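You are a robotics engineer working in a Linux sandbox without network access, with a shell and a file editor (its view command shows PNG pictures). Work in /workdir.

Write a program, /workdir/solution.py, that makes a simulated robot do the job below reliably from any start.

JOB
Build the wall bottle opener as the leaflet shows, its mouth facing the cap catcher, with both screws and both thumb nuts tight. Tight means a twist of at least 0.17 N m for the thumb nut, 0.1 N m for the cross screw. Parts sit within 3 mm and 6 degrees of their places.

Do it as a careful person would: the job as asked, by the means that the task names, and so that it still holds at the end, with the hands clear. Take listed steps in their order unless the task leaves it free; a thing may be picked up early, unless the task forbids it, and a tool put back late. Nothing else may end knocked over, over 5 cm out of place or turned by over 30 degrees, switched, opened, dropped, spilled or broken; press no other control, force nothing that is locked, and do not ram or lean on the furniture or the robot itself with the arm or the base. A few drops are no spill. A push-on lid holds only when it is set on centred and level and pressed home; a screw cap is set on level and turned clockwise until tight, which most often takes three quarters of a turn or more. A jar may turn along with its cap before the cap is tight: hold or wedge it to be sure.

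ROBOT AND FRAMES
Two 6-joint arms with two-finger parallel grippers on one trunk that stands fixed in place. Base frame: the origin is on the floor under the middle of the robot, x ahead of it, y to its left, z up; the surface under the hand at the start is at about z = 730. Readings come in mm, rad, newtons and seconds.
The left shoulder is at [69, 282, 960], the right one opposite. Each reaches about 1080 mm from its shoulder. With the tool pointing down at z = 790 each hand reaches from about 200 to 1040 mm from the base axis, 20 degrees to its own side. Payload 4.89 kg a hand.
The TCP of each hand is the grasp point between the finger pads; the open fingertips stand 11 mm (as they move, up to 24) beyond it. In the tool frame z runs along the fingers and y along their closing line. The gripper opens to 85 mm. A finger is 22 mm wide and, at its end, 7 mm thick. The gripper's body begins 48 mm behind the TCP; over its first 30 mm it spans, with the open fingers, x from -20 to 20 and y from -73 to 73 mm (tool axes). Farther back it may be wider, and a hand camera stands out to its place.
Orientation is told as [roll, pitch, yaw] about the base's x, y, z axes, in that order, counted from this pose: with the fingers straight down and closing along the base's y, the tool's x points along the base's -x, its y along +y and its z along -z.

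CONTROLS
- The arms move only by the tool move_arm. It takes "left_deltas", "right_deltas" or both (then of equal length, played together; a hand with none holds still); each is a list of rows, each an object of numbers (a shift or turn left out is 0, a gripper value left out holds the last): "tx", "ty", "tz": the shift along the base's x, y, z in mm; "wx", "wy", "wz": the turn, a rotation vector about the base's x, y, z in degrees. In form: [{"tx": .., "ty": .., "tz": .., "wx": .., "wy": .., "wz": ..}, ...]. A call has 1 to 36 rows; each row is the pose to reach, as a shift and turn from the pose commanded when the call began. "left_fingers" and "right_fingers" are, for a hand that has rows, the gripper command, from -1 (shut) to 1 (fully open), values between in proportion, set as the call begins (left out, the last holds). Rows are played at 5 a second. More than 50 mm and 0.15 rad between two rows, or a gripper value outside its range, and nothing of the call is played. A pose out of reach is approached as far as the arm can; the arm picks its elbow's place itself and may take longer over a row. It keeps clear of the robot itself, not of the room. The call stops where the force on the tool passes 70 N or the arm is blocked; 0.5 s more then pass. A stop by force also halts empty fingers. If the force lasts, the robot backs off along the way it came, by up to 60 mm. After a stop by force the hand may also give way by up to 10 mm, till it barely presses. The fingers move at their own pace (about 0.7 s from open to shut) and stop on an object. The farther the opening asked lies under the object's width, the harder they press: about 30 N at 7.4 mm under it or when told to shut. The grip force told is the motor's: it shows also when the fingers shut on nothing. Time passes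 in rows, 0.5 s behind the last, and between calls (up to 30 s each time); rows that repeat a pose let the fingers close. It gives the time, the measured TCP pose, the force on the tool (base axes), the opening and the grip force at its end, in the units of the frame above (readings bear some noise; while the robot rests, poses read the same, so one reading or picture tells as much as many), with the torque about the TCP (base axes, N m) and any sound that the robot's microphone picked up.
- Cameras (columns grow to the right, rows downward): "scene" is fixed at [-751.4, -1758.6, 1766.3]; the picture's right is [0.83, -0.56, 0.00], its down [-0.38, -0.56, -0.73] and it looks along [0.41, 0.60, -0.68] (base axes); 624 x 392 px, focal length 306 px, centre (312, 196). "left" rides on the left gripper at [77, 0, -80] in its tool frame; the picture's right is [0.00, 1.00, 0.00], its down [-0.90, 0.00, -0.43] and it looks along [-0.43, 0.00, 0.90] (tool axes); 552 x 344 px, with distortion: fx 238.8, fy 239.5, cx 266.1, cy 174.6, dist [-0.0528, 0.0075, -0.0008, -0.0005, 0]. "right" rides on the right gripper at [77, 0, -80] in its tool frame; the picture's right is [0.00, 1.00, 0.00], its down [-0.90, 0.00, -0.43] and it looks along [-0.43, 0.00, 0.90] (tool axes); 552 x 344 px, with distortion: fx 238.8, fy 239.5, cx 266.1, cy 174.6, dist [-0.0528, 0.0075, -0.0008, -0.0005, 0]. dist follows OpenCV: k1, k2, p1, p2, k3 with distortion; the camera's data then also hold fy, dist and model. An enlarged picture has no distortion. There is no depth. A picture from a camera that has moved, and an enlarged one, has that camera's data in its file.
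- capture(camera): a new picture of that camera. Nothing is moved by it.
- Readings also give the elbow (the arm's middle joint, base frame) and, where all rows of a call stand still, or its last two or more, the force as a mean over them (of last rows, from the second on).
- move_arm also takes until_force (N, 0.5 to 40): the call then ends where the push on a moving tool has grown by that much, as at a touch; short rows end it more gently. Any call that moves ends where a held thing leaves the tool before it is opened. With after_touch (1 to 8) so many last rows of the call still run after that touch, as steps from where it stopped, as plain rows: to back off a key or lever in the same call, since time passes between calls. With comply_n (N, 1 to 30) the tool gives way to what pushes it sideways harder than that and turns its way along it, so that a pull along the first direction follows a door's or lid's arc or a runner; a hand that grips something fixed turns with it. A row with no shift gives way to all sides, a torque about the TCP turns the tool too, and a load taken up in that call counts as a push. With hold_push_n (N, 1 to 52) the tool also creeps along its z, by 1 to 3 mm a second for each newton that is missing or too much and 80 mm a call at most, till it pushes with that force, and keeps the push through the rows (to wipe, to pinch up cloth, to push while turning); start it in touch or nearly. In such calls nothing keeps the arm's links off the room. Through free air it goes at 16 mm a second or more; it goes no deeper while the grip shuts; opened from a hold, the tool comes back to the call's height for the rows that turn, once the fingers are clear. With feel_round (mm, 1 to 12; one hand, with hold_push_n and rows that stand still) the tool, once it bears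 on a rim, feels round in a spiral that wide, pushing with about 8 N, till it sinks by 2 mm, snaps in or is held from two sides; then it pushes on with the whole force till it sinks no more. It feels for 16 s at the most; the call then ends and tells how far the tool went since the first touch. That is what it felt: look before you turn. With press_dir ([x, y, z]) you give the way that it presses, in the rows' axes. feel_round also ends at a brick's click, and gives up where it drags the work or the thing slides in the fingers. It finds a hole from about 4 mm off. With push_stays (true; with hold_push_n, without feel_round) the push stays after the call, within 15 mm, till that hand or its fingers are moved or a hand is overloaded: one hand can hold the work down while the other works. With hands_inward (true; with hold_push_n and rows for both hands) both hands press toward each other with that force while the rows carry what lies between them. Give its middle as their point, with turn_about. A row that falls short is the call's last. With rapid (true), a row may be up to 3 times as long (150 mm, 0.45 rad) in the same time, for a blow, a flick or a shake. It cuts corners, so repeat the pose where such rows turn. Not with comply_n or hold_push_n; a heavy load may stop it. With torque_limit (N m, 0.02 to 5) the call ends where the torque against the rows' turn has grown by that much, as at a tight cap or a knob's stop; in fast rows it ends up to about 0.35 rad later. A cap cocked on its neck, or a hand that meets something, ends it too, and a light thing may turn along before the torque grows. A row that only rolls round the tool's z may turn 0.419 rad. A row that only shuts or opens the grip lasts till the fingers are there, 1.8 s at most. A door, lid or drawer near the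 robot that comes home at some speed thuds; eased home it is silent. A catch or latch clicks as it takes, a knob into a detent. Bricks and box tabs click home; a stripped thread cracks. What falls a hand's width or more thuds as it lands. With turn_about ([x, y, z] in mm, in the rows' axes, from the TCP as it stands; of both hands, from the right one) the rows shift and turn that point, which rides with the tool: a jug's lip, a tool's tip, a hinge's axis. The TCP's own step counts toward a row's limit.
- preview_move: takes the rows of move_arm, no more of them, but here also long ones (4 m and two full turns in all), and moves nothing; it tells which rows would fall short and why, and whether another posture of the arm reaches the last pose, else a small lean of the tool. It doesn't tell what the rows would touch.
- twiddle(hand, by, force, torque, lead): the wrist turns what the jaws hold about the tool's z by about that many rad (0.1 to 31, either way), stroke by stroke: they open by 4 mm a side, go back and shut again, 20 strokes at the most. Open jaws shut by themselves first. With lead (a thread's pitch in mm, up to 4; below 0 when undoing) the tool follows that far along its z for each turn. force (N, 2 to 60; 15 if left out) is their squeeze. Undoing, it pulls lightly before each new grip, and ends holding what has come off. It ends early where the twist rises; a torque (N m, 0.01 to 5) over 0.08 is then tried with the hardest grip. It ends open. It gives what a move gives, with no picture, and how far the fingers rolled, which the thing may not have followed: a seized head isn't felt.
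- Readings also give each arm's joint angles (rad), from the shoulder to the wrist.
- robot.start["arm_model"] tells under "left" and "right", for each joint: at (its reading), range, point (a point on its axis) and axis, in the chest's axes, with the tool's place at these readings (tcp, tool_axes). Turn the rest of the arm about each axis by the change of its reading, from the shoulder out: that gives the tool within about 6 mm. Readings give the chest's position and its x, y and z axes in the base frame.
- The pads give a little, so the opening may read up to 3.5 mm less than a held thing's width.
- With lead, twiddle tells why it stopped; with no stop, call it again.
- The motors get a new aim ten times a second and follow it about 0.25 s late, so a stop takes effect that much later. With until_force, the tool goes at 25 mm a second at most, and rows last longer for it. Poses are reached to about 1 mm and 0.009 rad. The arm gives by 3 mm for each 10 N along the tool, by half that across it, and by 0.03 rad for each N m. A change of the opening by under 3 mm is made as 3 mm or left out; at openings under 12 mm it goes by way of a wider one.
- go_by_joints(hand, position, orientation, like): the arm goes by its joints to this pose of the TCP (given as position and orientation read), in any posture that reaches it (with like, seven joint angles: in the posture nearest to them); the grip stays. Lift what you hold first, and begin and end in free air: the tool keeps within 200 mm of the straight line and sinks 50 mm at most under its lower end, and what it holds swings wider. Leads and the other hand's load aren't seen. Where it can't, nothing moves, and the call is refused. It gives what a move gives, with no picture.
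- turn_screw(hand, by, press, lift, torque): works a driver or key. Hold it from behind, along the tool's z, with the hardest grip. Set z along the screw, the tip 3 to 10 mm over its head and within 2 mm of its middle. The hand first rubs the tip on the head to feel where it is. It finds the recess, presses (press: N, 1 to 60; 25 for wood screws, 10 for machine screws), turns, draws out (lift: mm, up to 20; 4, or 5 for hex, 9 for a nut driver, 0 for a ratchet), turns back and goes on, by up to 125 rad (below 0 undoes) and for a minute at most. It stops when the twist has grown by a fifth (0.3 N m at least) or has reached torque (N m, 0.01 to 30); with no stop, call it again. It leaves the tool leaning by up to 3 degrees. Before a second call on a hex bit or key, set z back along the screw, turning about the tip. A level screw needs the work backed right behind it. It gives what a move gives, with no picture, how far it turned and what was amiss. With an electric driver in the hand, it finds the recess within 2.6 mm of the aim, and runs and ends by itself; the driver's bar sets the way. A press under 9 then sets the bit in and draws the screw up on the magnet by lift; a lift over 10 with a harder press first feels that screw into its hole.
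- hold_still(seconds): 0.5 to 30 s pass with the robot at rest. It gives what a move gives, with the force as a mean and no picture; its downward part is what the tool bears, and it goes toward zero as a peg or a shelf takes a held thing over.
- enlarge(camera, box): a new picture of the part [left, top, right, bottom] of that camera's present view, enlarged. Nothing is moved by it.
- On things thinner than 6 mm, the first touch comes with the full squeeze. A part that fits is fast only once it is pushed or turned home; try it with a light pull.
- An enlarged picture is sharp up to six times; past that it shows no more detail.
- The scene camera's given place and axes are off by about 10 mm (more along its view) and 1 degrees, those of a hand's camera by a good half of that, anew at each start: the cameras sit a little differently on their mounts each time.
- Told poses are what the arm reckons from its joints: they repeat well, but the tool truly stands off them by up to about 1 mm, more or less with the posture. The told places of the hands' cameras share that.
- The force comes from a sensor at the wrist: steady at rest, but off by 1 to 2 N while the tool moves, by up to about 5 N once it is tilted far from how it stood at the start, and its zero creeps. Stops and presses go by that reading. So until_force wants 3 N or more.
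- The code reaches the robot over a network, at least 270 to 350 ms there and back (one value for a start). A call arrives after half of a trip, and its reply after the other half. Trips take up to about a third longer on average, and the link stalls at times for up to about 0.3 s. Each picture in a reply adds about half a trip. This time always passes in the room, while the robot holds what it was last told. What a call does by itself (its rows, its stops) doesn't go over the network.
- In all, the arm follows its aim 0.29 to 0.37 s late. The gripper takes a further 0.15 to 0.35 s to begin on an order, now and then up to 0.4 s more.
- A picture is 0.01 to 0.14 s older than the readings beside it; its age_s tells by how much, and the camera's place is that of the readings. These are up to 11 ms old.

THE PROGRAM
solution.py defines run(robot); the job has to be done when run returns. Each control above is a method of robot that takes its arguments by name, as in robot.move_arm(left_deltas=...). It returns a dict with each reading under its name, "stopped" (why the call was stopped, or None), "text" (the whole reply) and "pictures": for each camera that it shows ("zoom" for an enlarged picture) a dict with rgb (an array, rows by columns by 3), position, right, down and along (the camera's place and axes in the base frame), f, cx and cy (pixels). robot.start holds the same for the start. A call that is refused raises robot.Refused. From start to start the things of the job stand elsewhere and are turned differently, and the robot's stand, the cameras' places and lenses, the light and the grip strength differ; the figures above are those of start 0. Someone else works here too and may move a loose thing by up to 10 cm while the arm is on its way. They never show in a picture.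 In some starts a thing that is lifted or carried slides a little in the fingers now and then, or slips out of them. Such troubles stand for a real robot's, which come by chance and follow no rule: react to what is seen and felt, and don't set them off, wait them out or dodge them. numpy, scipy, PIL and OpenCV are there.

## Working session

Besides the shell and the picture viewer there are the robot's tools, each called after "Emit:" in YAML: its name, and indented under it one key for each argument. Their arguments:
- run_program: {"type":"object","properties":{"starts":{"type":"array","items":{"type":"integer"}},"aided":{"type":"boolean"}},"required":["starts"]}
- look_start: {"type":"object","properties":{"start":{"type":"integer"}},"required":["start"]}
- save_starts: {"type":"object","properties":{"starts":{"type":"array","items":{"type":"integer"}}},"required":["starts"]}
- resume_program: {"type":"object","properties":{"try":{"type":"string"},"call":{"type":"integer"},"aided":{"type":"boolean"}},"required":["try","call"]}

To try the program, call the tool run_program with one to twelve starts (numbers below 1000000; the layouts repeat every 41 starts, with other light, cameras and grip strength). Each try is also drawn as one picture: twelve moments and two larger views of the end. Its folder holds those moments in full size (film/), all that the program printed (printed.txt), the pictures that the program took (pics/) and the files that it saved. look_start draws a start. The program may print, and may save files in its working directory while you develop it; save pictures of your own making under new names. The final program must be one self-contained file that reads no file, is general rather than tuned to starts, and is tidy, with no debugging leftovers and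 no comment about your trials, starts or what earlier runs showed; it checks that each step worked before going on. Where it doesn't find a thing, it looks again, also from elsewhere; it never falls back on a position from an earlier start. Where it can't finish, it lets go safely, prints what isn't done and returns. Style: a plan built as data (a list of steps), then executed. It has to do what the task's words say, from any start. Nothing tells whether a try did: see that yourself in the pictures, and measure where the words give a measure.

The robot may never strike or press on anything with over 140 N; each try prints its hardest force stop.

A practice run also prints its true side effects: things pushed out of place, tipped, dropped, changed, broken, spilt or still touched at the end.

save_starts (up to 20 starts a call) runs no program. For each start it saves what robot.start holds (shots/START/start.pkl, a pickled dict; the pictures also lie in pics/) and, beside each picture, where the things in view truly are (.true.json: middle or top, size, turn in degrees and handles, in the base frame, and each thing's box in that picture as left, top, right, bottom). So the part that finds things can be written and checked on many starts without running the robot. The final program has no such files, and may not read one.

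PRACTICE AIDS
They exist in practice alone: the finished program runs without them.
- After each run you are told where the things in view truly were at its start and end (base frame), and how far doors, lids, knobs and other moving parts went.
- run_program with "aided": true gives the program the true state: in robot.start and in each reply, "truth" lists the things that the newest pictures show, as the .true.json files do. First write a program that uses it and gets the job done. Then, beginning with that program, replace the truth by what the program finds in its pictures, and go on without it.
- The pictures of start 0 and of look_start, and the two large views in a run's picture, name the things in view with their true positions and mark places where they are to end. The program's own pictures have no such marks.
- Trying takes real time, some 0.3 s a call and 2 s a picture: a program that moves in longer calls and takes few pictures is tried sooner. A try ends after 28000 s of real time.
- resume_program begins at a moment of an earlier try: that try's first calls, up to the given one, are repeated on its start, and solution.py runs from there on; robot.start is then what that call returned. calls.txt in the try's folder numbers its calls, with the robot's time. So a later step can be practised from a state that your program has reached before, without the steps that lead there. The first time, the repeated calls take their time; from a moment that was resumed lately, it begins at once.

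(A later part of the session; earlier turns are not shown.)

```bash
cd /workdir && cat src/g_bench.py
```

```text
# ---------------------------------------------------------------------------------------------------------------------
# The bench: where things are, and how the hands move over them, look at them, take them and put them down
# ---------------------------------------------------------------------------------------------------------------------

WORK_AREA = vec(380, -540), vec(1180, 540)
OVERVIEW = [(540, 380, 0), (720, 380, 0), (840, 380, 14), (820, 130, 14), (720, 130, 0), (540, 130, 0)]
MEETING = vec(580, 0, 940)


@dataclass
class Load:
    thing: Thing
    grip: Grip
    held: np.ndarray


def level(T):
    """The same pose of a turned thing, spun about its axis till its y is level."""
    axis = T[:3, 2]
    y = unit(np.cross(Z, axis)) if abs(axis[2]) < 0.9999 else unit(np.cross(axis, X))
    return pose(T[:3, 3], np.column_stack([np.cross(y, axis), y, axis]))


def spun(kind, T, angle):
    """A pose turned about the vertical through the thing's middle."""
    middle = apply(T, kind.middle)
    return pose(middle, turn(Z * angle)) @ pose(-middle) @ T


def nearest_twin(kind, T, goal):
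    """The pose that is the same as the goal for this kind and takes the least turn from a pose."""
    if kind.turned:
        return pose(goal[:3, 3], swing(T[:3, 2], goal[:3, 2]) @ T[:3, :3])
    return min((goal @ twin for twin in kind.twins), key=lambda twin: gap(twin, T)[1])


def sits_at(kind, T, goal):
    """Whether a thing is seen to be where it belongs: each corner of it, or the middle and the axis of a turned one."""
    goal, points = nearest_twin(kind, T, goal), [kind.middle] if kind.turned else kind.corners
    off = apply(T, points) - apply(goal, points)
    return np.linalg.norm(off[:, :2], axis=1).max() < 3 and np.abs(off[:, 2]).max() < 3.4 and gap(T, goal)[1] < 20


def slips(axis, *amounts):
    """Nudges along one of the six ways to move, each amount in both directions."""
    return [np.eye(6)[axis] * amount * sign for amount in amounts for sign in (1, -1)]


class Bench:
    def __init__(self, robot):
        self.robot = robot
        self.hands = left, right = Hand(robot, "left"), Hand(robot, "right")
        left.mate, right.mate = right, left
        self.things, self.shunned, self.surveyed = [], [], False

    def all(self, kind):
        return [thing for thing in self.things if thing.kind is kind]

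    @property
    def board(self):
        return self.all(BOARD)[0]

    def fitted(self, kind, place):
        return next((t for t in self.all(kind) if t.place is not None and np.allclose(t.place[:2, 3], place[:2, 3])), None)

    def holder(self, kind):
        return next((hand for hand in self.hands if hand.load and hand.load.thing.kind is kind), None)

    def update(self):
        """What is fitted goes with the board, and what is held with its hand."""
        for thing in self.things:
            if thing.place is not None:
                thing.pose = self.board.pose @ thing.place
        for hand in self.hands:
            if hand.load:
                hand.load.thing.pose = hand.pose @ hand.load.held

    def standing(self, *without):
        """What is known to stand on the table."""
        self.update()
        without += tuple(hand.load.thing for hand in self.hands if hand.load)
        return [thing for thing in self.things if thing not in without and not thing.lost
                and not (thing.place is not None and self.board in without)]

    def relief(self, *without):
        return Relief(self.standing(*without))

    # Moving about

    def lift_for(self, hand, poses, relief, opening, cruise=36.0):
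        """How much higher than each pose the hand and its load have to be to pass over everything that is known, and at
        a cruising height over the table."""
        poses = np.array(poses)
        spans = sorted((hand.opening, hand.opening if opening is None else opening))
        room = relief.room(hand, poses, *spans, margin=8) - 12
        lowest = poses[:, 2, 3] + 24 * poses[:, 2, 2] - 11
        if hand.load:
            points = carried(poses @ hand.load.held, hand.load.thing.kind.skin)
            room = np.minimum(room, relief.above(points, 8) - 12)
            lowest = np.minimum(lowest, points[..., 2].min(1))
        return -np.minimum(room, lowest - TABLE - cruise)

    def travel(self, hand, goal, opening=None):
        """Goes to a pose while the other hand waits aside. A pose that is not reached is shunned from then on."""
        self.park(hand.mate)
        self.shunned.append(goal)
        self.cross(hand, goal, opening)
        self.shunned.pop()

    def park(self, hand):
        rest = pose((400, 600 * hand.sign, 1000), tool_axes())
        if gap(hand.aim, rest)[0] > 10:
            self.cross(hand, rest)

    def cross(self, hand, goal, opening=None):
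        """Goes up, across and down to a pose, if need be by way of a point nearer to the shoulder."""
        relief, start = self.relief(), hand.aim
        middle = (start[:3, 3] + goal[:3, 3]) / 2
        toward_base = unit((hand.base - middle) * vec(1, 1, 0))
        detours = [middle + toward_base * distance + Z * 40 for distance in (0, 100, 200, -100)]
        for via in [[]] + [[pose(p, tool_axes(hand.heading(p)))] for p in detours]:
            stages = [start] + via + [goal]
            line = np.array([start] + [T for a, b in zip(stages, stages[1:]) for T in hand.between(a, b, 9, 2)])
            away = np.min([np.linalg.norm(line[:, :2, 3] - end[:2, 3], axis=1) for end in (start, goal)], axis=0)
            lift = self.lift_for(hand, line, relief, opening, np.clip(away - 10, 36, 100))
            floor = ndimage.maximum_filter1d((line[:, 2, 3] + lift) * (lift > 0), 9)
            floor = np.minimum(np.maximum.accumulate(floor), np.maximum.accumulate(floor[::-1])[::-1])
            line = shifted(line, np.outer(np.maximum(floor - line[:, 2, 3], 0), Z))
            if hand.reaches(line, -3).all():
                break
        else:
            raise Setback(f"the {hand.side} hand has no way there")
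        corners = [line[0], *line[4:-1:4], line[-1]]
        across = [T for a, b in zip(corners, corners[1:]) for T in hand.between(a, b, 48, 8.2)]
        rise = hand.between(start, line[0], 20) + [line[0]] if gap(start, line[0])[0] > 1 else []
        sink = [line[-1]] * 2 + hand.between(line[-1], goal, 20) if gap(goal, line[-1])[0] > 1 else []
        if rise and opening is not None:
            hand.follow(rise)
            rise = []
        hand.follow(rise + across + sink, opening)

    # Looking

    def fit(self, thing, views, slack, reaches=(5, 3, 2, 1, 0.7), start=None, about=None, sweeps=(), enough=0.85,
            shape=None, **options):
        """Fits a thing to pictures, leaving out what other things hide. The slack counts about the base's axes through
        the thing's middle, unless a frame is given. Till the fit is good enough, each sweep tries the best so far anew
        with each of its nudges."""
        self.update()
        start = thing.pose if start is None else start
        middle = apply(start, thing.kind.middle)
        near = [other for other in self.things if other is not thing and other.kind is not LEAFLET and not other.lost
                and np.linalg.norm(other.middle - middle) < other.kind.radius + thing.kind.radius + 80]
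        for view in views:
            view.screens = [(T, [box]) for other in near for T, box in other.boxes]
            view.screens += [(hand.pose, finger_boxes(hand.opening, 3)) for hand in self.hands
                             if hand.load and hand.load.thing is thing and hand is not view.hand]
        about, shape = pose(middle) if about is None else about, shape or thing.kind.shape
        best = fit(views, shape, start, slack, reaches, about, **options)
        for sweep in sweeps:
            for change in sweep:
                if best.support < enough:
                    other = fit(views, shape, nudge(about, change) @ inv(about) @ start, slack, reaches, about)
                    best = other if other.support > best.support + 0.02 and other.count > 0.7 * best.count else best
            start = best.pose
        DEV.fit(thing, views, start, best)  # DEV
        return best

    def align(self, views):
        """Shifts each picture's camera till the board lies right in it, so that the pictures agree on what is near it."""
        for view in views:
            seen = self.fit(self.board, [view], (1.5, 1.5, 1.5, 0.1, 0.1, 0.2), (3, 2, 1, 0.7, 0.5))
            if seen.support > 0.6 and seen.count > 60:
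                view.frame = self.board.pose @ inv(seen.pose) @ view.frame

    def overview(self):
        """Pictures of the whole table."""
        views = []
        for hand in (hand for hand in self.hands if not hand.load):
            for x, y, lean in OVERVIEW:
                self.travel(hand, pose((x, y * hand.sign, 1060), tool_axes(0, lean)), MAX_OPENING)
                views.append(hand.look())
            if hand.table_colour is None:
                near = [views[-6], views[-5], views[-2], views[-1]]
                hand.table_colour = np.median([view.colours[::4, ::4] for view in near], axis=(0, 1, 2))
        return views

    def vantages(self, hand, point, span, relief):
        """Tool poses from which the camera sees a point, the best first."""
        heading, found = hand.heading(point), []
        for yaw, lean, offset, extra in itertools.product(range(-135, 136, 45), (0, 15, 30, 42), (25, -20), (0, 45, 100)):
            R = tool_axes(heading + yaw, lean, heading)
            T = pose(point - R @ vec(offset, 0, 65 + 0.35 * span + extra), R)
            found.append((lean / 20 + abs(yaw) / 150 + extra / 40 + (offset < 0) / 2 + 2 * failures(T, self.shunned), T))
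        poses = np.array([T for _, T in sorted(found, key=lambda pair: pair[0])])
        poses = poses[hand.reaches(poses, 5)]
        poses = poses[relief.room(hand, poses, 85, 85, margin=8) > 12]
        return sorted(poses, key=lambda T: not relief.shows(point, apply(T, CAMERA_MOUNT[:3, 3])))

    def watch(self, hand, point):
        """Has the other hand's camera see a point from the side, as square as it can to how this hand's camera sees it."""
        watcher, relief, options = hand.mate, self.relief(), []
        seen_along = heading_of(point - apply(hand.pose, CAMERA_MOUNT[:3, 3]))
        for aside, distance, lean in itertools.product(range(-16, 81, 16), (400, 470, 330), (25, 12, 38)):
            heading = heading_of(point - watcher.base) - watcher.sign * aside
            R = tool_axes(heading, lean, heading)
            T = pose(point - R @ apply(CAMERA_MOUNT, Z * distance), R)
            apart = np.linalg.norm(apply(T, -Z * WRIST_TO_TCP) - apply(hand.pose, -Z * WRIST_TO_TCP))
            if apart > 260 and watcher.reaches(T, 10) and relief.room(watcher, T[None], 85, 85, margin=8)[0] > 12:
                options.append(((wrap(heading - seen_along - 90, 180) / 30) ** 2 + abs(lean - 25) / 13 + abs(distance - 400) / 100
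                                + 2 * failures(T, self.shunned), T))
        if not options:
            raise Setback(f"the {watcher.side} hand cannot watch the other")
        _, T = min(options, key=lambda option: option[0])
        if gap(T, watcher.aim)[0] > 40:
            self.shunned.append(T)
            self.cross(watcher, T, MAX_OPENING)
            self.shunned.pop()
        self.check_grip(hand)

    def look_at(self, point, span, thing=None):
        """Two pictures, from two sides, of a place or of a thing that is thought to be there."""
        relief = self.relief(thing)
        point = np.r_[point[:2], max(point[2], relief.at(point) + 2)]
        for hand in sorted((hand for hand in self.hands if not hand.load), key=lambda h: np.linalg.norm(point - h.base)):
            poses = self.vantages(hand, point, span, relief)
            sights = [apply(T, CAMERA_MOUNT[:3, 3]) - point for T in poses]
            if len(poses) > 1:
                views = []
                for T in (next((T for T, s in zip(poses, sights) if angle_between(s, sights[0]) > 24), poses[-1]), poses[0]):
                    self.travel(hand, T, MAX_OPENING)
                    views.append(hand.look(point, span))
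                return views
        return []

    def sightings(self, thing, views, area=WORK_AREA):
        """Rough poses at which pictures from afar seem to show a thing, the likeliest first."""
        known = self.standing(thing)
        return [guesses for guesses in Search(thing.kind, views, known).guesses(Relief(known), *area, loose=False)
                if guesses[0].fill > 0.1]

    def spot(self, thing, views):
        """Finds roughly where a thing lies in pictures of the whole table, or else counts it as lost."""
        sightings = self.sightings(thing, views)
        if sightings:
            guesses = [guess for guess in sightings[0] if guess.area >= 0.75 * sightings[0][0].area]
            guesses = [guess for guess in guesses if guess.rest == min(other.rest for other in guesses)]
            fits = [self.fit(thing, guess.views, (8, 8, 0, 0, 0, 6), (8, 5, 3, 2, 1.5, 1), guess.pose) for guess in guesses]
            best, guess = max(zip(fits, guesses), key=lambda pair: pair[0].support + pair[1].area / guesses[0].area)
            thing.pose = guess.pose if thing.kind is SCREW else best.pose
        thing.lost = not sightings

    def whereabouts(self, thing):
        """Where a thing may be: where it was, round about there, or anywhere on the table."""
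        kind, last = thing.kind, thing.middle
        if not thing.lost:
            yield thing.pose
        thing.lost, reach = True, 200 + kind.radius
        views = self.look_at(np.r_[last[:2], TABLE], 300 + kind.radius)
        yield from (guesses[0].pose for guesses in self.sightings(thing, views, (last[:2] - reach, last[:2] + reach))[:3])
        yield from (guesses[0].pose for guesses in self.sightings(thing, self.overview())[:6])

    def inspect(self, thing, hints=()):
        """Finds just how a loose thing lies. Hints are further poses in which it may be."""
        tried, best = [], (0, None)
        for T in self.whereabouts(thing):
            middle = apply(T, thing.kind.middle)
            if sum(np.linalg.norm(middle - p) < 8 for p in tried) < 2:
                tried.append(middle)
                best = max(best, self.recognise(thing, T, hints), key=lambda result: result[0])
                if best[0] > 0.47:
                    break
        if best[0] < 0.35:
            raise Setback(f"the {thing.kind.name} is not to be found")
        thing.pose, thing.lost = level(best[1]) if thing.kind.turned else best[1], False

    def recognise(self, thing, rough, hints):
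        """Looks closely at a thing that is thought to lie at a rough pose: how well it shows there, and in which pose."""
        kind, middle = thing.kind, apply(rough, thing.kind.middle)
        views = self.look_at(middle, 2 * kind.radius + 40, thing)
        if not views:
< truncated lines 284-322 >
...90, tool_axes(hand.heading(middle))), 10):
            middle += 10 * unit((hand.base - middle) * vec(1, 1, 0))
        heading, views, results = hand.heading(middle), [], []
        for lift, yaw, lean in ((90, 0, 0), (0, -110, 0), (0, 0, 22), (0, 110, 0)):
            T = pose(middle + Z * lift - 2 * lean * along(heading), tool_axes(heading + yaw, lean, heading))
            self.travel(hand, T, MAX_OPENING)
            views.append(hand.look(apply(board.pose, Z * BOARD_TOP), 270))
        for shift in (0 * Z, 10 * Z, -10 * Z, 6 * X, -6 * X, 6 * Y, -6 * Y):
            for yaw in (0, 180) if first else (0,):
                for view in views:
                    view.frame = view.tool @ CAMERA_MOUNT @ pose(shift)
                seen = self.fit(board, views, (6, 6, 1.5, 0, 0, 5), (10, 8, 6, 4, 3, 2, 2, 1.5, 1, 0.7, 0.7),
                                board.pose @ flat(0, 0, 0, yaw), lens_slack=(6, 6, 9, 0.7, 0.7, 0.7))
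                results.append((seen.support, seen.pose, inv(views[0].tool @ CAMERA_MOUNT) @ views[0].frame))
            support, T, lens_error = max(results, key=lambda result: result[0])
            if support > 0.88:
                break
        offset = Z * (T[2, 3] - TABLE) if first else T[:3, 3] - board.pose[:3, 3]
        DEV.log("lens", hand.side, support, len(results), lens_error[:3, 3], rotvec_of(lens_error[:3, :3]), offset)  # DEV
        if support < 0.6 or np.linalg.norm(offset) > 6:
            raise Setback("the board is not where it was seen")
        hand.lens_error, hand.offset = lens_error, hand.offset + offset
        hand.pose, hand.aim, board.pose = shifted(hand.pose, -offset), shifted(hand.aim, -offset), shifted(T, -offset)

    # Taking and putting down

    def free_spots(self, kind, count=2):
        """Places on the table that both hands reach and that have the most room round them."""
        room = cv2.distanceTransform((self.relief().heights <= TABLE).astype(np.uint8), cv2.DIST_L2, 3)
        spots = [(room[tuple((vec(x, y) - MAP_CORNER).astype(int))], vec(x, y))
                 for x in range(500, 801, 20) for y in range(-340, 341, 20)]
        chosen = []
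        for _, p in sorted(spots, key=lambda s: 0.1 * np.linalg.norm(s[1] - (600, 0)) - min(s[0], kind.radius + 100)):
            if len(chosen) < count and all(np.linalg.norm(p - q) > 160 for q in chosen):
                chosen.append(p)
        return chosen

    def stops(self, kind):
        """Poses in which a thing can be let go on the table, each with the pose in which it then lies."""
        stops = []
        for spot in self.free_spots(kind):
            for tilt, rest in [(rest, rest) for rest in kind.rests] + [(tilt, kind.rests[0]) for tilt in kind.topples]:
                for heading in [0] if kind.spins(tilt) else range(0, 360, 45):
                    T = kind.lying(turn(Z * heading) @ turn(tilt), *spot)
                    stops.append((T, T if tilt is rest else kind.lying(turn(Z * heading) @ turn(rest), *spot)))
        relief = self.relief()
        return [stop for stop in stops if relief.at(apply(stop[0], kind.skin), 8).max() <= TABLE] or stops

    def take(self, hand, thing, grip, tool):
        """Picks a thing up with the tool at this pose, after a last look at it from just above."""
        kind, relief, way = thing.kind, self.relief(thing), way_in(tool)
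        heights = np.arange(25, 200, 3)
        height = heights[np.argmax(self.lift_for(hand, shifted(tool, -np.outer(heights, way)), self.relief(), MAX_OPENING) <= 0)]
        self.shunned.append(tool)
        self.travel(hand, shifted(tool, -way * height), MAX_OPENING)
        seen = self.fit(thing, [hand.look(thing.middle, 2 * kind.radius + 16)], (3, 3, 0.2, 0, 0, 5), (4, 2.5, 1.5, 1, 0.6))
        DEV.seen("last look", thing, seen)  # DEV
        if seen.count > 15 and seen.support < 0.3 or np.linalg.norm(apply(seen.pose, kind.middle) - thing.middle) > 5:
            raise Setback(f"the {kind.name} is not where it was seen")
        change = shifted(seen.pose, Z * (thing.pose[2, 3] - seen.pose[2, 3])) @ inv(thing.pose)
        thing.pose, tool = change @ thing.pose, change @ tool
        opening = next((grip.width + spare for spare in (14, 10)
                        if relief.room(hand, tool[None], grip.width, grip.width + spare, margin=3)[0] > 0), grip.width + 6)
        above = shifted(tool, -way * height)
        hand.follow(hand.between(hand.aim, above) + [above] * 3, opening)
        hand.settle(shifted(tool, -way * (height - 10)))
        if hand.feel(way * (way @ (tool[:3, 3] - hand.pose[:3, 3])), force=5, step=5):
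            if way @ (tool[:3, 3] - hand.pose[:3, 3]) > 3:
                raise Setback(f"the fingers met something above the {kind.name}")
            hand.move(shifted(hand.aim, -way))
        self.grasp(hand, thing, grip)
        self.shunned.pop()
        thing.home = thing.pose if thing.home is None else thing.home
        hand.move(shifted(hand.aim, Z * 25), step=10)
        self.check_load(hand)

    def grasp(self, hand, thing, grip):
        """Shuts the fingers, which centre the thing between them."""
        before = hand.opening
        hand.fingers(0)
        DEV.log("grasp", thing.kind.name, hand.side, "opening", hand.opening, "of", grip.width, "force", hand.force)  # DEV
        if abs(hand.opening + 0.5 - grip.width) > min(3.2, grip.width / 3):
            hand.fingers(before)
            raise Setback(f"the fingers missed the {thing.kind.name}")
        held = inv(hand.pose) @ thing.pose
        ideal = min((inv(twin @ grip.tool) for twin in thing.kind.twins), key=lambda T: gap(T, held)[1])
        pinched = apply(inv(ideal), vec(0, 0, fingertip(grip.width) - 6))
        R = swing(held[:3, :3] @ ideal[1, :3], Y) @ held[:3, :3]
        hand.load = Load(thing, grip, pose(apply(held, pinched) * vec(1, 0, 1) - R @ pinched, R))
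        thing.place = None

    def check_grip(self, hand):
        """Makes sure that the hand still has its load."""
        if hand.opening < 2:
            hand.lose()
        if hand.opening < hand.load.grip.width - 5:
            raise Setback(f"the {hand.load.thing.kind.name} has twisted in the fingers")
        self.update()

    def check_load(self, hand):
        """Finds how the load sits in the fingers, where it may have slid."""
        self.check_grip(hand)
        load, kind = hand.load, hand.load.thing.kind
        views, pads = [hand.look(load.thing.middle, 2 * kind.radius + 10)], hand.pads
        seen = self.fit(load.thing, views, (0.5, 0.5, 0.3, 0.5, 1, 0.5), (1, 0.7, 0.5, 0.5), about=pads)
        slides = [(0, 0, 0)] + [(*(2 * along(a))[:2], angle) for a in (0, 90, 180, 270) for angle in (-8, 8)]
        for x, z, angle in slides + [(0, 0, angle) for angle in (-18, 18, -30, 30)] + [(x, 0, 0) for x in (-6, 6, -11, 11)]:
            start = pads @ pose((x, 0, z), turn(Y * angle)) @ inv(pads) @ load.thing.pose
            other = self.fit(load.thing, views, (2, 0.5, 2, 0.7, 4, 0.7), (3, 2, 1.5, 1, 0.6, 0.5), start, pads)
            better = other.support > seen.support + (0.15 if x or angle else 0.08) and other.count > 0.7 * seen.count
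            seen = other if better else seen
            if seen.support > 0.55:
                break
        before = load.held  # DEV
        load.held = inv(hand.pose) @ seen.pose
        DEV.loaded(hand, seen, before)  # DEV
        self.update()

    def face(self, hand, poses, hardness=1.0):
        """Chooses the pose to which the load is best brought in its present grip, and the way round; None if there is none."""
        load, relief = hand.load, self.relief()
        grip = Grip(inv(load.held), load.grip.width, 0, True)
        options = [(*holds(relief, hand, T, load.thing.kind, [grip], hardness, leeway=2), T) for T in poses]
        costs, tools, T = min(options, key=lambda option: option[0][0])
        if np.isinf(costs[0]):
            return None
        load.held = inv(tools[0]) @ T
        return T

    def let_go(self, hand, spare=8.0):
        load, hand.load = hand.load, None
        load.thing.pose = hand.pose @ load.held
        hand.fingers(load.grip.width + spare)
        hand.move(shifted(hand.aim, -35 * way_in(hand.aim)), step=12)

    def lay(self, hand, wanted=None):
        """Puts the load down on the table: at the pose that is wanted if it can, or else wherever it can."""
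        kind = hand.load.thing.kind
        T = None if wanted is None else self.face(hand, [wanted])
        T = self.face(hand, [T for T, _ in self.stops(kind)]) if T is None else T
        if T is None:
            T = kind.lying(tool_axes(hand.heading(MEETING)) @ hand.load.held[:3, :3], *self.free_spots(kind)[0])
        self.travel(hand, shifted(T @ inv(hand.load.held), Z * 24))
        hand.feel(-Z * 29, force=3.5, step=4)
        self.let_go(hand)

    def shove(self, thing, anchors, distance, hands=None):
        """Draws a thing nearer, by one of some points on it, with the fingertips behind it."""
        reliefs = self.relief(), self.relief(thing)
        (cost, start, shift), hand = min(((rake(*reliefs, hand, thing, anchor, distance), hand) for anchor in anchors
                                          for hand in hands or self.hands), key=lambda option: option[0][0])
        if np.isinf(cost):
            raise Setback(f"there is no way to take the {thing.kind.name}")
        DEV.log("shove", thing.kind.name, hand.side, cost, start[:3, 3], shift)  # DEV
        thing.home = thing.pose if thing.home is None else thing.home
        self.travel(hand, shifted(start, Z * 40), 0)
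        if hand.feel(-Z * 40, force=4, step=5):
            hand.move(shifted(hand.aim, Z * 1.5))
        hand.feel(shift, force=14, step=5)
        thing.pose = shifted(thing.pose, (hand.pose[:3, 3] - start[:3, 3] - 5 * unit(shift)) * vec(1, 1, 0))
        hand.move(shifted(hand.aim, -4 * unit(shift)))
        hand.move(shifted(hand.aim, Z * 40), step=12)

    def fetch(self, thing, finish, goals=()):
        """Takes a thing up in a grip that suits its job, laying it down on the way if need be, and tells with which hand.
        Finish gives the job's costs for a relief. If the thing turns out to be at one of the goals, it is left there."""
        kind = thing.kind
        for _ in range(7):
            self.inspect(thing, goals)
            if any(sits_at(kind, thing.pose, goal) for goal in goals):
                return None
            relief, stops = self.relief(thing), self.stops(kind)
            leg = next_leg(relief, self.hands, thing, finish(relief), stops, self.shunned)
            blocker = self.blocker(thing, leg is None)
            DEV.leg(thing, leg, blocker)  # DEV
            if blocker:
                self.move_aside(blocker)
            elif leg is None:
                axis = np.eye(3)[np.ptp(kind.corners, axis=0).argmax()]
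                self.shove(thing, apply(thing.pose, kind.middle + np.outer((0, -0.7, 0.7), axis) * kind.radius), 40)
            else:
                self.take(leg.hand, thing, leg.grip, leg.tool)
                if leg.stop is None:
                    return leg.hand
                self.lay(leg.hand, leg.stop)
        raise Setback(f"the {kind.name} would not come into a good grip")

    def blocker(self, thing, stuck):
        """A loose part that lies on a thing or, if the hands are stuck, one that keeps them from it."""
        top = Relief([thing])
        loose = [other for other in self.standing(thing) if other.kind.grips and other.place is None]
        for other in loose:
            if other.middle[2] > top.at(other.middle) > TABLE + 1:
                return other
        for other in loose if stuck else ():
            if (np.linalg.norm(other.middle - thing.middle) < other.kind.radius + thing.kind.radius + 60 and self.can_take(other)
                    and self.can_take(thing, other) and not self.can_take(thing)):
                return other
        return None

    def can_take(self, thing, *without):
        return np.isfinite(hold_costs(self.relief(thing, *without), self.hands, thing.pose, thing.kind)[0]).any()

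    def move_aside(self, thing):
        spot = thing.kind.lying(turn(thing.kind.rests[0]), *self.free_spots(thing.kind)[0])
        self.lay(self.fetch(thing, lambda relief: hold_costs(relief, self.hands, spot, thing.kind)[0]), spot)

    def hand_over(self, giver, grips):
        """Passes a load in mid air to the other hand, in one of some grips, with the hands leaning toward each other."""
        taker, load = giver.mate, giver.load
        thing, options = load.thing, []
        for grip, on_thing in ((grip, twin @ grip.tool) for grip in grips for twin in thing.kind.twins):
            facing = load.held @ on_thing
            down, across = unit(Z + facing[:3, 2]), unit(facing[:3, 2] - Z)
            R = np.column_stack([giver.sign * Y, -Z, -giver.sign * X]) @ np.array([across, down, np.cross(across, down)])
            giving = pose(MEETING, R)
            taking = giving @ facing
            if giver.reaches(giving) and taker.reaches(taking) and abs(facing[2, 2]) < 0.35:
                options.append((max(abs(giver.roll(giving)), abs(taker.roll(taking))), giving, grip, on_thing))
        if not options:
            raise Setback(f"the hands cannot pass the {thing.kind.name}")
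        _, giving, grip, on_thing = min(options, key=lambda option: option[0])
        self.travel(giver, giving)
        self.watch(giver, apply(giving @ load.held, thing.kind.middle))
        lengthwise = 2 if load.grip in DRIVER_BUTT else 0
        seen = self.fit(thing, [taker.look(thing.middle, 2 * thing.kind.radius + 20)], (2, 1.5, 2, 0.7, 3, 0.7), about=giver.pads,
                        sweeps=[slips(4, 3, 6), slips(lengthwise, 5, 10, 15), slips(4, *range(4, 50, 4))], enough=0.6)
        DEV.seen("side look", thing, seen)  # DEV
        if seen.support < 0.3:
            raise Setback(f"the {thing.kind.name} is not to be seen in the fingers")
        swung = gap(seen.pose, thing.pose)[1]
        load.held, back = inv(giver.pose) @ seen.pose, pose(-Z * 85)
        if swung > 15:
            return self.hand_over(giver, grips)
        self.cross(taker, seen.pose @ on_thing @ back, MAX_OPENING)
        try:
            taker.move(seen.pose @ on_thing @ pose(-Z * 20), step=15)
            view = taker.look(thing.middle, 1.5 * thing.kind.radius)
            seen = self.fit(thing, [view], (1, 1, 0.3, 0.2, 0.2, 0.2), (4, 3, 2, 1, 0.7), about=taker.pose @ pose(Z * 35))
            DEV.seen("hand-over", thing, seen)  # DEV
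            taking = (seen.pose if seen.support > 0.3 else thing.pose) @ on_thing
            taker.move(taking, grip.width + 20, step=6)
            thing.pose = taking @ inv(on_thing)
            self.grasp(taker, thing, grip)
            giver.load = None
        finally:
            idle = taker if giver.load else giver
            idle.fingers(MAX_OPENING)
            idle.move(idle.aim @ back, step=20)
            self.park(idle)
        return taker
```

```bash
cd /workdir && sed -n 278,326p src/g_bench.py
```

```text
    def recognise(self, thing, rough, hints):
        """Looks closely at a thing that is thought to lie at a rough pose: how well it shows there, and in which pose."""
        kind, middle = thing.kind, apply(rough, thing.kind.middle)
        views = self.look_at(middle, 2 * kind.radius + 40, thing)
        if not views:
            return 0, rough
        known = self.standing(thing)
        for other in known:
            if other.place is None and np.linalg.norm(other.middle - middle) < other.kind.radius + kind.radius + 25:
                seen = self.fit(other, views, (1.5, 1.5, 0, 0, 0, 1), (3, 2, 1, 0.7))
                other.pose = seen.pose if seen.support > 0.5 and seen.count > 30 else other.pose
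                if other is self.board:
                    self.align(views)
        search, reach = Search(kind, views, self.standing(thing)), kind.radius + 15
        guesses = sum(search.guesses(Relief(known), middle[:2] - reach, middle[:2] + reach, loose=kind is not BOARD)[:2], [])
        most = max([guess.area for guess in guesses] + [0.2 * kind.radius ** 2])
        guesses = [guess for guess in guesses if guess.area > 0.6 * most]
        starts = [(T, True) for T in (rough, *hints) if np.linalg.norm(apply(T, kind.middle) - middle) < reach]
        for resting, count in ((True, 9), (False, 3)):
            starts += [(guess.pose, resting) for guess in guesses if (guess.rest is not None) == resting][:count]
        reaches = np.clip(kind.radius / 5, 2.5, 6) * vec(1, 0.7, 0.45, 0.3, 0.2) + 0.15

        def judge(start, resting, sweeps=()):
            slack = (4, 4, 0.5, 0, 0, 15) if resting else (4, 4, 4, 10, 10, 15)
            seen = self.fit(thing, views, slack, reaches, start, flat(*apply(start, kind.middle), yaw_of(start)), sweeps)
            T = shifted(seen.pose, Z * resting * (start[2, 3] - seen.pose[2, 3]))
            area, fill = search.cover(T, views)
            sunk = T[2, 3] + kind.lowest(T[:3, :3]) < TABLE - 2.5
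            return seen.support + 0.5 * min(area / most, 1.2) + 0.07 * resting - sunk, seen.support, fill, T, resting

        found = [judge(*start) for start in starts]
        *_, T, resting = max(found, key=lambda entry: entry[0])
        sweeps = [slips(0, *reaches[0] * np.arange(1, 2 + kind.radius // 45)), slips(1, reaches[0])]
        found += [judge(spun(kind, T, 180), resting), judge(T, resting, sweeps)]
        _, support, fill, T, _ = max(found, key=lambda entry: entry[0])
        DEV.recognised(self, thing, views, found, starts)  # DEV
        return support * (fill > 0.1 or support > 0.7), T

    def calibrate(self, hand, first):
        """Finds how the camera sits on its hand, from pictures of the board from several sides, and how far the hand
        stands off from the table's height or from where the first hand has seen the board."""
        board = self.board
        middle = board.middle * vec(1, 1, 0) + Z * (TABLE + 150)
        while not hand.reaches(pose(middle + Z * 90, tool_axes(hand.heading(middle))), 10):
            middle += 10 * unit((hand.base - middle) * vec(1, 1, 0))
        heading, views, results = hand.heading(middle), [], []
        for lift, yaw, lean in ((90, 0, 0), (0, -110, 0), (0, 0, 22), (0, 110, 0)):
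            T = pose(middle + Z * lift - 2 * lean * along(heading), tool_axes(heading + yaw, lean, heading))
```

```bash
cd /workdir && cat src/h_jobs.py src/i_run.py
```

```text
# ---------------------------------------------------------------------------------------------------------------------
# The jobs
# ---------------------------------------------------------------------------------------------------------------------

SCREW_TORQUE, NUT_TORQUE = 0.18, 0.25
SCREW_TRAVEL, NUT_TRAVEL = 6.2, STUD_TOP - SLAT_TOP


@dataclass
class Recess:
    """An opening that a part's foot has to enter: the height of its rim over the part's place, the foot's half sizes, the
    tilts that put one corner ahead along x and y, the height at which the part counts as in, and the corners that may lead."""
    rim: float
    half: tuple
    tilts: tuple
    inside: float = 0.0
    corners: tuple = ((1, 1), (1, -1), (-1, 1), (-1, -1))


@dataclass(eq=False)
class Step:
    """What to do and how to tell that it is done. For a part: its place in the board's frame, the recesses that it
    enters, and how far above its place it may stand till it is screwed down. The work can go on without a step that is
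    not vital."""
    text: str
    do: object
    done: object
    kind: Kind = None
    place: np.ndarray = None
    recesses: tuple = ()
    travel: float = 0.0
    vital: bool = True

    def goals(self, bench):
        return [shifted(bench.board.pose @ self.place, Z * h) for h in np.linspace(self.travel, 0, 4 if self.travel else 1)]


def survey(bench, _):
    """Finds the board, sets both cameras right by it, and then finds everything else."""
    def add(kind, needed=True):
        thing = Thing(kind, pose(MEETING), lost=True)
        bench.spot(thing, views)
        if needed or not thing.lost:
            bench.things.append(thing)
        return thing

    bench.things = []
    views = bench.overview()
    if add(BOARD).lost:
        raise Setback("the backboard is not to be seen")
    add(LEAFLET, needed=False)
    for hand in bench.hands[::-1]:
        bench.calibrate(hand, first=hand is bench.hands[-1])
    for view in views:
        view.mount()
    bench.things = [bench.board]
    add(LEAFLET, needed=False)
    rack = add(RACK, needed=False)
    for kind in (SIDE, SIDE, BOTTOM) if rack.lost else ():
        add(kind)
    if not rack.lost:
        bench.things += panels_in(bench, rack, views)
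    for kind in (NUT_BOARD, SCREW_BLOCK):
        add(kind, needed=False)
    for kind in (OPENER, SLAT, SLAT, NUT, NUT):
        add(kind)
    bench.inspect(add(DRIVER))
    for kind in (SCREW, SCREW):
        add(kind)
    bench.surveyed = True
    DEV.surveyed(bench)  # DEV


def panels_in(bench, rack, views):
    """The three panels in their rack; the bottom is the one that best fits the smaller outline."""
    slots = [rack.pose @ pose((x, 0, RACK_FLOOR)) for x in (-RACK_PITCH, 0, RACK_PITCH)]
    fits = [[bench.fit(Thing(kind, T), views, (2, 2, 0, 0, 0, 2)) for kind in (SIDE, BOTTOM)] for T in slots]
    odd = np.argmax([bottom.support - side.support for side, bottom in fits])
    return [Thing(BOTTOM, bottom.pose) if i == odd else Thing(SIDE, side.pose) for i, (side, bottom) in enumerate(fits)]


def driving_pose(hand, tip):
    """The tool's pose with the driver upright and its tip at a point."""
    return pose(tip + Z * DRIVER_BUTT[0].tool[2, 3], tool_axes(hand.heading(tip)))


def driving_spare(bench, hand):
    """How much reach a hand has to spare with the driver over the screws."""
    poses = np.array([driving_pose(hand, apply(bench.board.pose, (POCKET_X, y, 50))) for y in both(SCREW_Y)])
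    return next((spare for spare in range(40, -100, -2) if hand.reaches(poses, spare).all()), -100)


def draw_board_near(bench, point, distance):
    """Draws a point of the board toward the hand that is nearer to it."""
    bench.inspect(bench.board)
    hand = min(bench.hands, key=lambda hand: np.linalg.norm(apply(bench.board.pose, point) - hand.base))
    bench.shove(bench.board, apply(bench.board.pose, [point + X * x for x in (0, -25, 25, -50, 50)]), distance, [hand])
    bench.inspect(bench.board)


def see_board(bench, views):
    seen = bench.fit(bench.board, views, (5, 5, 0.3, 0, 0, 3), about=bench.board.pose,
                     sweeps=[slips(1, 6, 12), slips(0, 6, 12, 18, 24)])
    DEV.seen("board", bench.board, seen)  # DEV
    if seen.support > 0.45:
        bench.board.pose = seen.pose
    return seen.support > 0.45


def sight(bench, hand, place, T):
    """Brings the load to a pose over its place, and there finds the board and the load afresh."""
    for _ in range(4):
        tool = bench.board.pose @ place @ T @ inv(hand.load.held)
        there = gap(tool, hand.aim)[0] < 75
        if there:
            hand.move(tool, step=12 if gap(tool, hand.aim)[0] > 30 else 6)
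        else:
            bench.travel(hand, shifted(tool, Z * np.clip(STUD_TOP + 12 - (place @ T)[2, 3], 15, 62)))
        if not see_board(bench, [hand.look(apply(bench.board.pose, place[:3, 3]), 200)]):
            bench.inspect(bench.board)
        elif there:
            return bench.check_load(hand)
        else:
            bench.check_load(hand)
    raise Setback("the board is not where it was seen")


def aim_at(bench, hand, place, rim):
    sight(bench, hand, place, pose(Z * (rim + 10)))
    hand.settle(bench.board.pose @ place @ pose(Z * (rim + 4)) @ inv(hand.load.held))


def over(bench, hand, place):
    """The load's pose, counted from its place."""
    return inv(bench.board.pose @ place) @ hand.pose @ hand.load.held


def back_off(bench, hand, place, height):
    hand.move(shifted(hand.pose, Z * max(height - over(bench, hand, place)[2, 3], 3)), step=6)


def corner_first(bench, hand, place, recess, choice):
    """Lowers one corner of the load into a recess, pushes it sideways into the recess's corner and levels the load.
    Tells whether the hand had the room and the reach for that."""
    margin, dipped = 1.8, recess.rim - 1.8

    def tilted(signs, share, outward, height):
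        corner = vec(*(signs * recess.half), 0)
        R = turn(share * vec(-signs[1] * recess.tilts[1], signs[0] * recess.tilts[0], 0))
        return pose(corner + vec(*(outward * signs * np.sign(recess.tilts)), height), R) @ pose(-corner)

    def tools(*poses):
        return np.array([bench.board.pose @ place @ T @ inv(hand.load.held) for T in poses])

    def ease_of(signs):
        ends = tools(tilted(signs, 1, 0, recess.rim + 75), tilted(signs, 1, 0, dipped))
        room = bench.relief().room(hand, ends, hand.opening, hand.opening).min()
        return 100 * (hand.reaches(ends).all() and room > 1) + 10 * hand.reaches(ends, 20).all() - ends[0, 2, 2] + min(room, 10) / 10

    corners = [signs for signs in sorted(vec(*recess.corners), key=ease_of, reverse=True) if ease_of(signs) > 100]
    if not corners:
        return False
    signs = corners[choice % len(corners)]
    sight(bench, hand, place, tilted(signs, 1, -margin, recess.rim + 9))
    path = [tilted(signs, 1, -margin, dipped + h) for h in (7, 4, 2, 0.5, 0, 0)]
    path += [tilted(signs, 1, margin * s, dipped) for s in (-0.5, 0, 0.5, 1, 1)]
    path += [tilted(signs, 1 - s, margin, dipped - s * min(recess.rim / 3, 3)) for s in np.linspace(0.125, 1, 8)]
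    path += [tilted(signs, 0, margin * s, recess.inside + h) for s, h in ((0.8, 0), (0.4, -1.5), (0, -1.5), (0, -1.5))]
    hand.play(list(tools(*path)), pressing=True, until_force=25)
    return True


def press_in(bench, hand, place, recess):
    """Gets the load into a close recess, by turns corner first and straight down, till it is seen to be in all round."""
    foot = corners_of(block(*map(both, recess.half), (0, 0)))

    def is_in():
        if over(bench, hand, place)[2, 3] < recess.inside + 3:
            bench.check_load(hand)
        highest = apply(over(bench, hand, place), foot)[:, 2].max() - recess.inside
        DEV.log("press_in", hand.load.thing.kind.name, recess.rim, attempt, "highest", highest, "at", over(bench, hand, place)[:3, 3], "force", hand.force)  # DEV
        return highest < max(2.0, (recess.rim - recess.inside) / 2)

    for attempt in range(10):
        if attempt % 2 or not corner_first(bench, hand, place, recess, attempt // 2):
            aim_at(bench, hand, place, recess.rim)
            hand.feel(-Z * (recess.rim - recess.inside + 6.5), 4, step=1.5)
        if is_in():
            return
        hand.wiggle(1.5 + 0.5 * (attempt // 2 % 3), 0.8)
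        hand.feel(-Z * (over(bench, hand, place)[2, 3] - recess.inside + 2.5), 4, step=1.5)
        if is_in():
            return
        back_off(bench, hand, place, recess.rim + 9)
    raise Setback(f"the {hand.load.thing.kind.name} would not go in")


def lower(bench, hand, place, rim, twist=0.0):
    """Lowers the load from over the rim of a hole or the top of a stud, and wiggles it till it is down."""
    for _ in range(3):
        aim_at(bench, hand, place, rim)
        for width in (1.2, 1.8, 2.4, None):
            hand.feel(-Z * (over(bench, hand, place)[2, 3] + 3.5), 4, step=2.5)
            DEV.log("lower", hand.load.thing.kind.name, "at", over(bench, hand, place)[:3, 3], "force", hand.force)  # DEV
            if over(bench, hand, place)[2, 3] < 1.8:
                return
            if width:
                hand.wiggle(width, twist)
        back_off(bench, hand, place, rim + 10)
    raise Setback(f"the {hand.load.thing.kind.name} would not go in")


def pick(bench, step):
    """Takes up a part for a step and tells with which hand; None if the part is found to be in its place."""
    put_driver_down(bench)
    kind = step.kind
    thing = min((t for t in bench.all(kind) if t.place is None), key=lambda t: (not t.lost, t.home is None, t.middle[0]))

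    def finish(relief):
        return hold_costs(relief, bench.hands, step.goals(bench)[0], kind, hardness=2)[0] + kind.unfit

    for _ in range(3):
        if np.isinf(finish(bench.relief(thing))).all():
            draw_board_near(bench, step.place[:3, 3], 18)
    goals = step.goals(bench)
    hand = bench.fetch(thing, finish, goals)
    if hand is None:
        thing.place = shifted(step.place, Z * step.travel)
    elif bench.face(hand, goals[:1], hardness=2) is None:
        raise Setback(f"the {kind.name} sits badly in the fingers")
    return hand


def confirm(bench, step, thing):
    """Looks whether a part is in its place, and tells how far above it; if it is not, the part counts as loose again."""
    last = thing.pose
    views = bench.look_at(thing.middle, 2 * thing.kind.radius + 70)
    if not views:
        raise Setback(f"no hand can look at the {thing.kind.name}")
    if see_board(bench, views):
        bench.align(views)
    goals, reaches = step.goals(bench), (2, 1.5, 1, 0.6) if thing.kind.turned else (4, 3, 2, 1, 0.7)
    seen = max((bench.fit(thing, views, (2, 2, 2, 4, 4, 4), reaches, T) for T in goals + [last]), key=lambda f: f.support)
    DEV.confirmed(bench, thing, seen, goals)  # DEV
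    if seen.support < 0.3 or not any(sits_at(thing.kind, seen.pose, goal) for goal in goals):
        thing.pose, thing.place = seen.pose, None
        raise Setback(f"the {thing.kind.name} is not in its place")
    return (apply(seen.pose, thing.kind.middle) - apply(goals[-1], thing.kind.middle))[2]


def leave(bench, step, hand):
    thing = hand.load.thing
    bench.let_go(hand, 7)
    thing.place = shifted(step.place, Z * step.travel)
    confirm(bench, step, thing)


def is_fitted(bench, step):
    return bench.fitted(step.kind, step.place) is not None


def is_tight(bench, step):
    return is_fitted(bench, step) and bench.fitted(step.kind, step.place).tight


def seat_part(bench, step):
    hand = pick(bench, step)
    if hand:
        for recess in step.recesses:
            press_in(bench, hand, step.place, recess)
        leave(bench, step, hand)


def lay_slat(bench, step):
    hand = pick(bench, step)
    if hand:
        lower(bench, hand, step.place, STUD_TOP - NOTCH_FLOOR, twist=1.0)
        leave(bench, step, hand)


def set_screw(bench, step):
    hand = pick(bench, step)
    if hand:
        lower(bench, hand, shifted(step.place, Z * step.travel), FLANGE + 0.5)
        leave(bench, step, hand)


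def take_driver(bench):
    """Gets the driver into the fingers, from behind, of a hand that reaches the screws. The other hand gives it that way,
    holding it by its collar."""
    if not bench.holder(DRIVER):
        for least in (8, 2, 2, None):
            spares = np.array([[driving_spare(bench, hand.mate)] for hand in bench.hands])
            if least and spares.max() < least:
                draw_board_near(bench, X * POCKET_X, min(18 - spares.max(), 35))
        costs = np.where(spares >= 0, np.maximum(24 - spares, 0) / 4, np.inf) + DRIVER.unfit
        bench.hand_over(bench.fetch(bench.all(DRIVER)[0], lambda _: costs), DRIVER_BUTT)
    return bench.holder(DRIVER)


def put_driver_down(bench):
    hand = bench.holder(DRIVER)
    if hand:
        home = hand.load.thing.home
        costs, _ = holds(bench.relief(), hand.mate, home, DRIVER, DRIVER_COLLAR)
        grips = [grip for grip, cost in zip(DRIVER_COLLAR, costs) if cost <= costs.min() + 0.3]
        bench.lay(bench.hand_over(hand, grips), home)
        bench.inspect(bench.all(DRIVER)[0])


def driver_is_back(bench, _):
    return not bench.holder(DRIVER) and all(
        driver.home is None or not driver.lost and angle_between(driver.pose[:3, 2], driver.home[:3, 2]) < 20
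        and np.linalg.norm(driver.middle - apply(driver.home, DRIVER.middle)) < 25 for driver in bench.all(DRIVER))


def return_driver(bench, step):
    driver = bench.all(DRIVER)[0]
    put_driver_down(bench)
    if not driver_is_back(bench, step):
        hand = bench.fetch(driver, lambda relief: hold_costs(relief, bench.hands, driver.home, DRIVER)[0], [driver.home])
        if hand:
            bench.lay(hand, driver.home)
            bench.inspect(driver)


def find_tip(bench, hand, point):
    """Finds how the driver sits in the hand that has it over the board: by that hand's camera, which cannot tell how it
    leans toward itself, and by the other hand's camera from the side."""
    watcher, driver = hand.mate, hand.load.thing
    bench.watch(hand, point + Z * 70)
    wide, side = watcher.look(bench.board.middle - Z * 20, 260), watcher.look(apply(driver.pose, Z * 60), 140)
    bench.align([wide])
    side.frame = wide.frame
    views = [hand.look(apply(driver.pose, Z * 20), 70), side]
    rough = bench.fit(driver, views, (1.5, 0.7, 2, 1, 1.5, 0), (3, 2, 1.5, 1, 0.7), about=hand.pads,
                      sweeps=[slips(3, 1.5, 3, 4.5), slips(4, 1.5, 3, 4.5, 6), slips(2, 4, 8, 12)], enough=0.75)
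    seen = bench.fit(driver, views, (0.5, 0.3, 0.5, 0.5, 0.5, 0), (2, 1.5, 1, 0.6), rough.pose, hand.pads,
                     shape=SHAFT_SHAPE, sweeps=[slips(3, 0.8), slips(4, 0.8)], enough=0.75)
    DEV.tip(hand, rough, seen)  # DEV
    if max(rough.support, seen.support) < 0.35:
        raise Setback("the screwdriver's tip is not to be seen")
    hand.load.held = inv(hand.pose) @ seen.pose


def poise(bench, hand, point):
    """Brings the driver's tip to a point in the board's frame, with the tool upright."""
    def tool(lift):
        tip = apply(bench.board.pose, point + Z * lift)
        R = tool_axes(hand.heading(tip))
        return pose(tip - R @ hand.load.held[:3, 3], R)

    for _ in range(3):
        if gap(tool(24), hand.aim)[0] > 30:
            bench.travel(hand, tool(24))
        else:
            hand.move(tool(24))
        if see_board(bench, [hand.look(apply(bench.board.pose, point), 200)]):
            find_tip(bench, hand, apply(bench.board.pose, point))
            hand.move(tool(24))
            hand.move(tool(5), step=8)
            return hand.settle(tool(0))
        bench.inspect(bench.board)
    raise Setback("the board is not where it was seen")


def drive_screw(bench, step):
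    """Turns a screw till it twists back and the driver's tip is as low as the head of a screw that is home."""
    screw, hand, idle = bench.fitted(SCREW, step.place), take_driver(bench), 0
    for _ in range(10):
        to_go = screw.place[2, 3] - step.place[2, 3]
        poise(bench, hand, apply(step.place, Z * (SCREW_LENGTH + 7 + to_go * 0.8)))
        askew = np.linalg.norm((hand.load.held[:3, 3] - Z * DRIVER_BUTT[0].tool[2, 3]) / (1, 1, 2))
        if askew > (6 if idle else 11):
            bench.hand_over(bench.hand_over(hand, DRIVER_COLLAR[:2]), DRIVER_BUTT)
            continue
        reply = hand.use("turn_screw", by=80, press=10, lift=4, torque=SCREW_TORQUE)
        DEV.log("turn_screw", "tip", over(bench, hand, step.place)[:3, 3], "held", hand.load.held[:3, 3], DEV.said(reply))  # DEV
        screw.tight = "twist" in (reply["stopped"] or "") and -1 < over(bench, hand, step.place)[2, 3] - SCREW_LENGTH < 7.3
        screw.place = shifted(step.place, Z * (0 if screw.tight else max(to_go - reply["turned"] / (2 * np.pi), 0)))
        hand.move(shifted(hand.aim, Z * 24), step=8)
        if screw.tight:
            return
        idle = idle + 1 if reply["turned"] < 2 else 0
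        if idle == 3:
            break
    put_driver_down(bench)
    confirm(bench, step, screw)
    raise Setback("the screw would not go tight")


def offer_nut(bench, hand, step):
    """Sets the nut that is held on the top of its stud."""
    aim_at(bench, hand, step.place, step.travel)
    held = hand.load.held
    if np.hypot(*apply(held, NUT.middle)[:2]) > 2 or angle_between(held[:3, 2], -Z) > 5:
        raise Setback("the thumb nut sits badly in the fingers")
    hand.feel(-Z * 9, 3.5, step=2)
    DEV.log("nut at", over(bench, hand, step.place)[:3, 3], "held", held[:3, 3], angle_between(held[:3, 2], -Z))  # DEV
    hand.load.thing.place, hand.load = shifted(step.place, Z * step.travel), None


def reach_for_nut(bench, step):
    """Brings a hand's open fingers round a nut that is on its stud."""
    nut = bench.fitted(NUT, step.place)
    place = shifted(step.place, Z * max(confirm(bench, step, nut), 0))
    costs, tools = hold_costs(bench.relief(nut), bench.hands, bench.board.pose @ place, NUT)
    h, g = np.unravel_index((costs + NUT.unfit).argmin(), costs.shape)
    hand, on_board = bench.hands[h], inv(bench.board.pose) @ tools[h, g]
    bench.travel(hand, shifted(tools[h, g], Z * 35), 40)
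    see_board(bench, [hand.look(nut.middle, 200)])
    hand.settle(shifted(bench.board.pose @ on_board, Z * 16))
    hand.feel(-Z * 16)
    return hand


def fit_nut(bench, step):
    hand = None if is_fitted(bench, step) else pick(bench, step)
    if hand:
        offer_nut(bench, hand, step)
    else:
        hand = reach_for_nut(bench, step)
    for _ in range(5):
        reply = hand.use("twiddle", by=25, lead=1.0, torque=NUT_TORQUE)
        DEV.log("twiddle", hand.opening, DEV.said(reply))  # DEV
        if reply["stopped"] or hand.opening < 25:
            break
    hand.fingers(40)
    hand.move(shifted(hand.aim, Z * 35), step=12)
    nut = bench.fitted(NUT, step.place)
    height = confirm(bench, step, nut)
    if height > 2 or "torque" not in (reply["stopped"] or ""):
        raise Setback("the thumb nut is not tight")
    nut.place, nut.tight = step.place, True


# ---------------------------------------------------------------------------------------------------------------------
# The plan
# ---------------------------------------------------------------------------------------------------------------------

TRIES = 8
SCREW_PLACES = [flat(POCKET_X, y, POCKET_FLOOR + FLANGE - SCREW_SHANK) for y in both(SCREW_Y)]
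POCKET = Recess(BOARD_TOP - POCKET_FLOOR, (26, 40), (3, 2.5))
SIDE_GROOVE = Recess(BOARD_TOP - GROOVE_FLOOR, (5, 52), (13, 2.5))
BETWEEN_SIDES = Recess(NOTCH_FLOOR - GROOVE_FLOOR, (5, 46.5), (0, 3), inside=40)
BOTTOM_GROOVE = Recess(BOARD_TOP - GROOVE_FLOOR, (5, 46.5), (13, 0), corners=((1, 1), (1, -1)))


def pair(text, do, done, kind, places, *more, **named):
    return [Step(text.format(which), do, done, kind, place, *more, **named) for which, place in zip(("first", "second"), places)]


PLAN = [
    Step("look over the table", survey, lambda bench, _: bench.surveyed),
    Step("seat the opener in its pocket", seat_part, is_fitted, OPENER, flat(POCKET_X, 0, POCKET_FLOOR), (POCKET,)),
    *pair("set the {} screw in its hole", set_screw, is_fitted, SCREW, SCREW_PLACES, travel=SCREW_TRAVEL),
    *pair("drive the {} screw tight", drive_screw, is_tight, SCREW, SCREW_PLACES, travel=SCREW_TRAVEL),
    Step("put the screwdriver back", return_driver, driver_is_back, vital=False),
    *pair("stand the {} side panel in its groove", seat_part, is_fitted, SIDE,
          [flat(SIDE_X, y, GROOVE_FLOOR, 90) for y in both(SIDE_Y)], (SIDE_GROOVE,)),
    Step("stand the bottom panel in its groove", seat_part, is_fitted, BOTTOM, flat(BOTTOM_X, 0, GROOVE_FLOOR),
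         (BETWEEN_SIDES, BOTTOM_GROOVE)),
    *pair("lay the {} slat over its stud", lay_slat, is_fitted, SLAT, [flat(x, 0, NOTCH_FLOOR) for x in STUDS_X]),
    *pair("run the {} thumb nut tight", fit_nut, is_tight, NUT, [flat(x, 0, SLAT_TOP) for x in STUDS_X], travel=NUT_TRAVEL,
          vital=False),
]


def free_hands(bench, keep_driver=True):
    """Lays aside what a setback has left in the hands, but for a driver that is ready for work."""
    for hand in bench.hands:
        if hand.load and not (keep_driver and hand.load.grip in DRIVER_BUTT):
            bench.lay(hand)


def stand_clear(bench):
    """Empties the hands, as gently as still works, and moves them out of the way."""
    for gently in (True, True, False, False):
        with suppress(Setback, bench.robot.Refused):
            free_hands(bench, keep_driver=gently)
            put_driver_down(bench)
            for hand in bench.hands:
                bench.park(hand)
            return


def run(robot):
    """Always takes the first step that is not done, so that what has come undone is done again."""
    bench, tries = Bench(robot), Counter()
    while True:
        step = next((step for step in PLAN if (step.vital or tries[step] < TRIES) and not step.done(bench, step)), None)
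        if step is None or tries[step] == TRIES:
            break
        tries[step] += 1
        DEV.step(bench, step)  # DEV
        try:
            free_hands(bench)
            step.do(bench, step)
        except (Setback, robot.Refused) as trouble:
            print(f"Could not {step.text}: {trouble}.")
            DEV.trouble(trouble)  # DEV
        except Exception as trouble:  # DEV
            DEV.trouble(trouble, True)  # DEV
    stand_clear(bench)
    undone = [step.text for step in PLAN if not step.done(bench, step)]
    print("Not done: " + "; ".join(undone) + "." if undone else "The bottle opener is built.")
    DEV.end(bench)  # DEV
```

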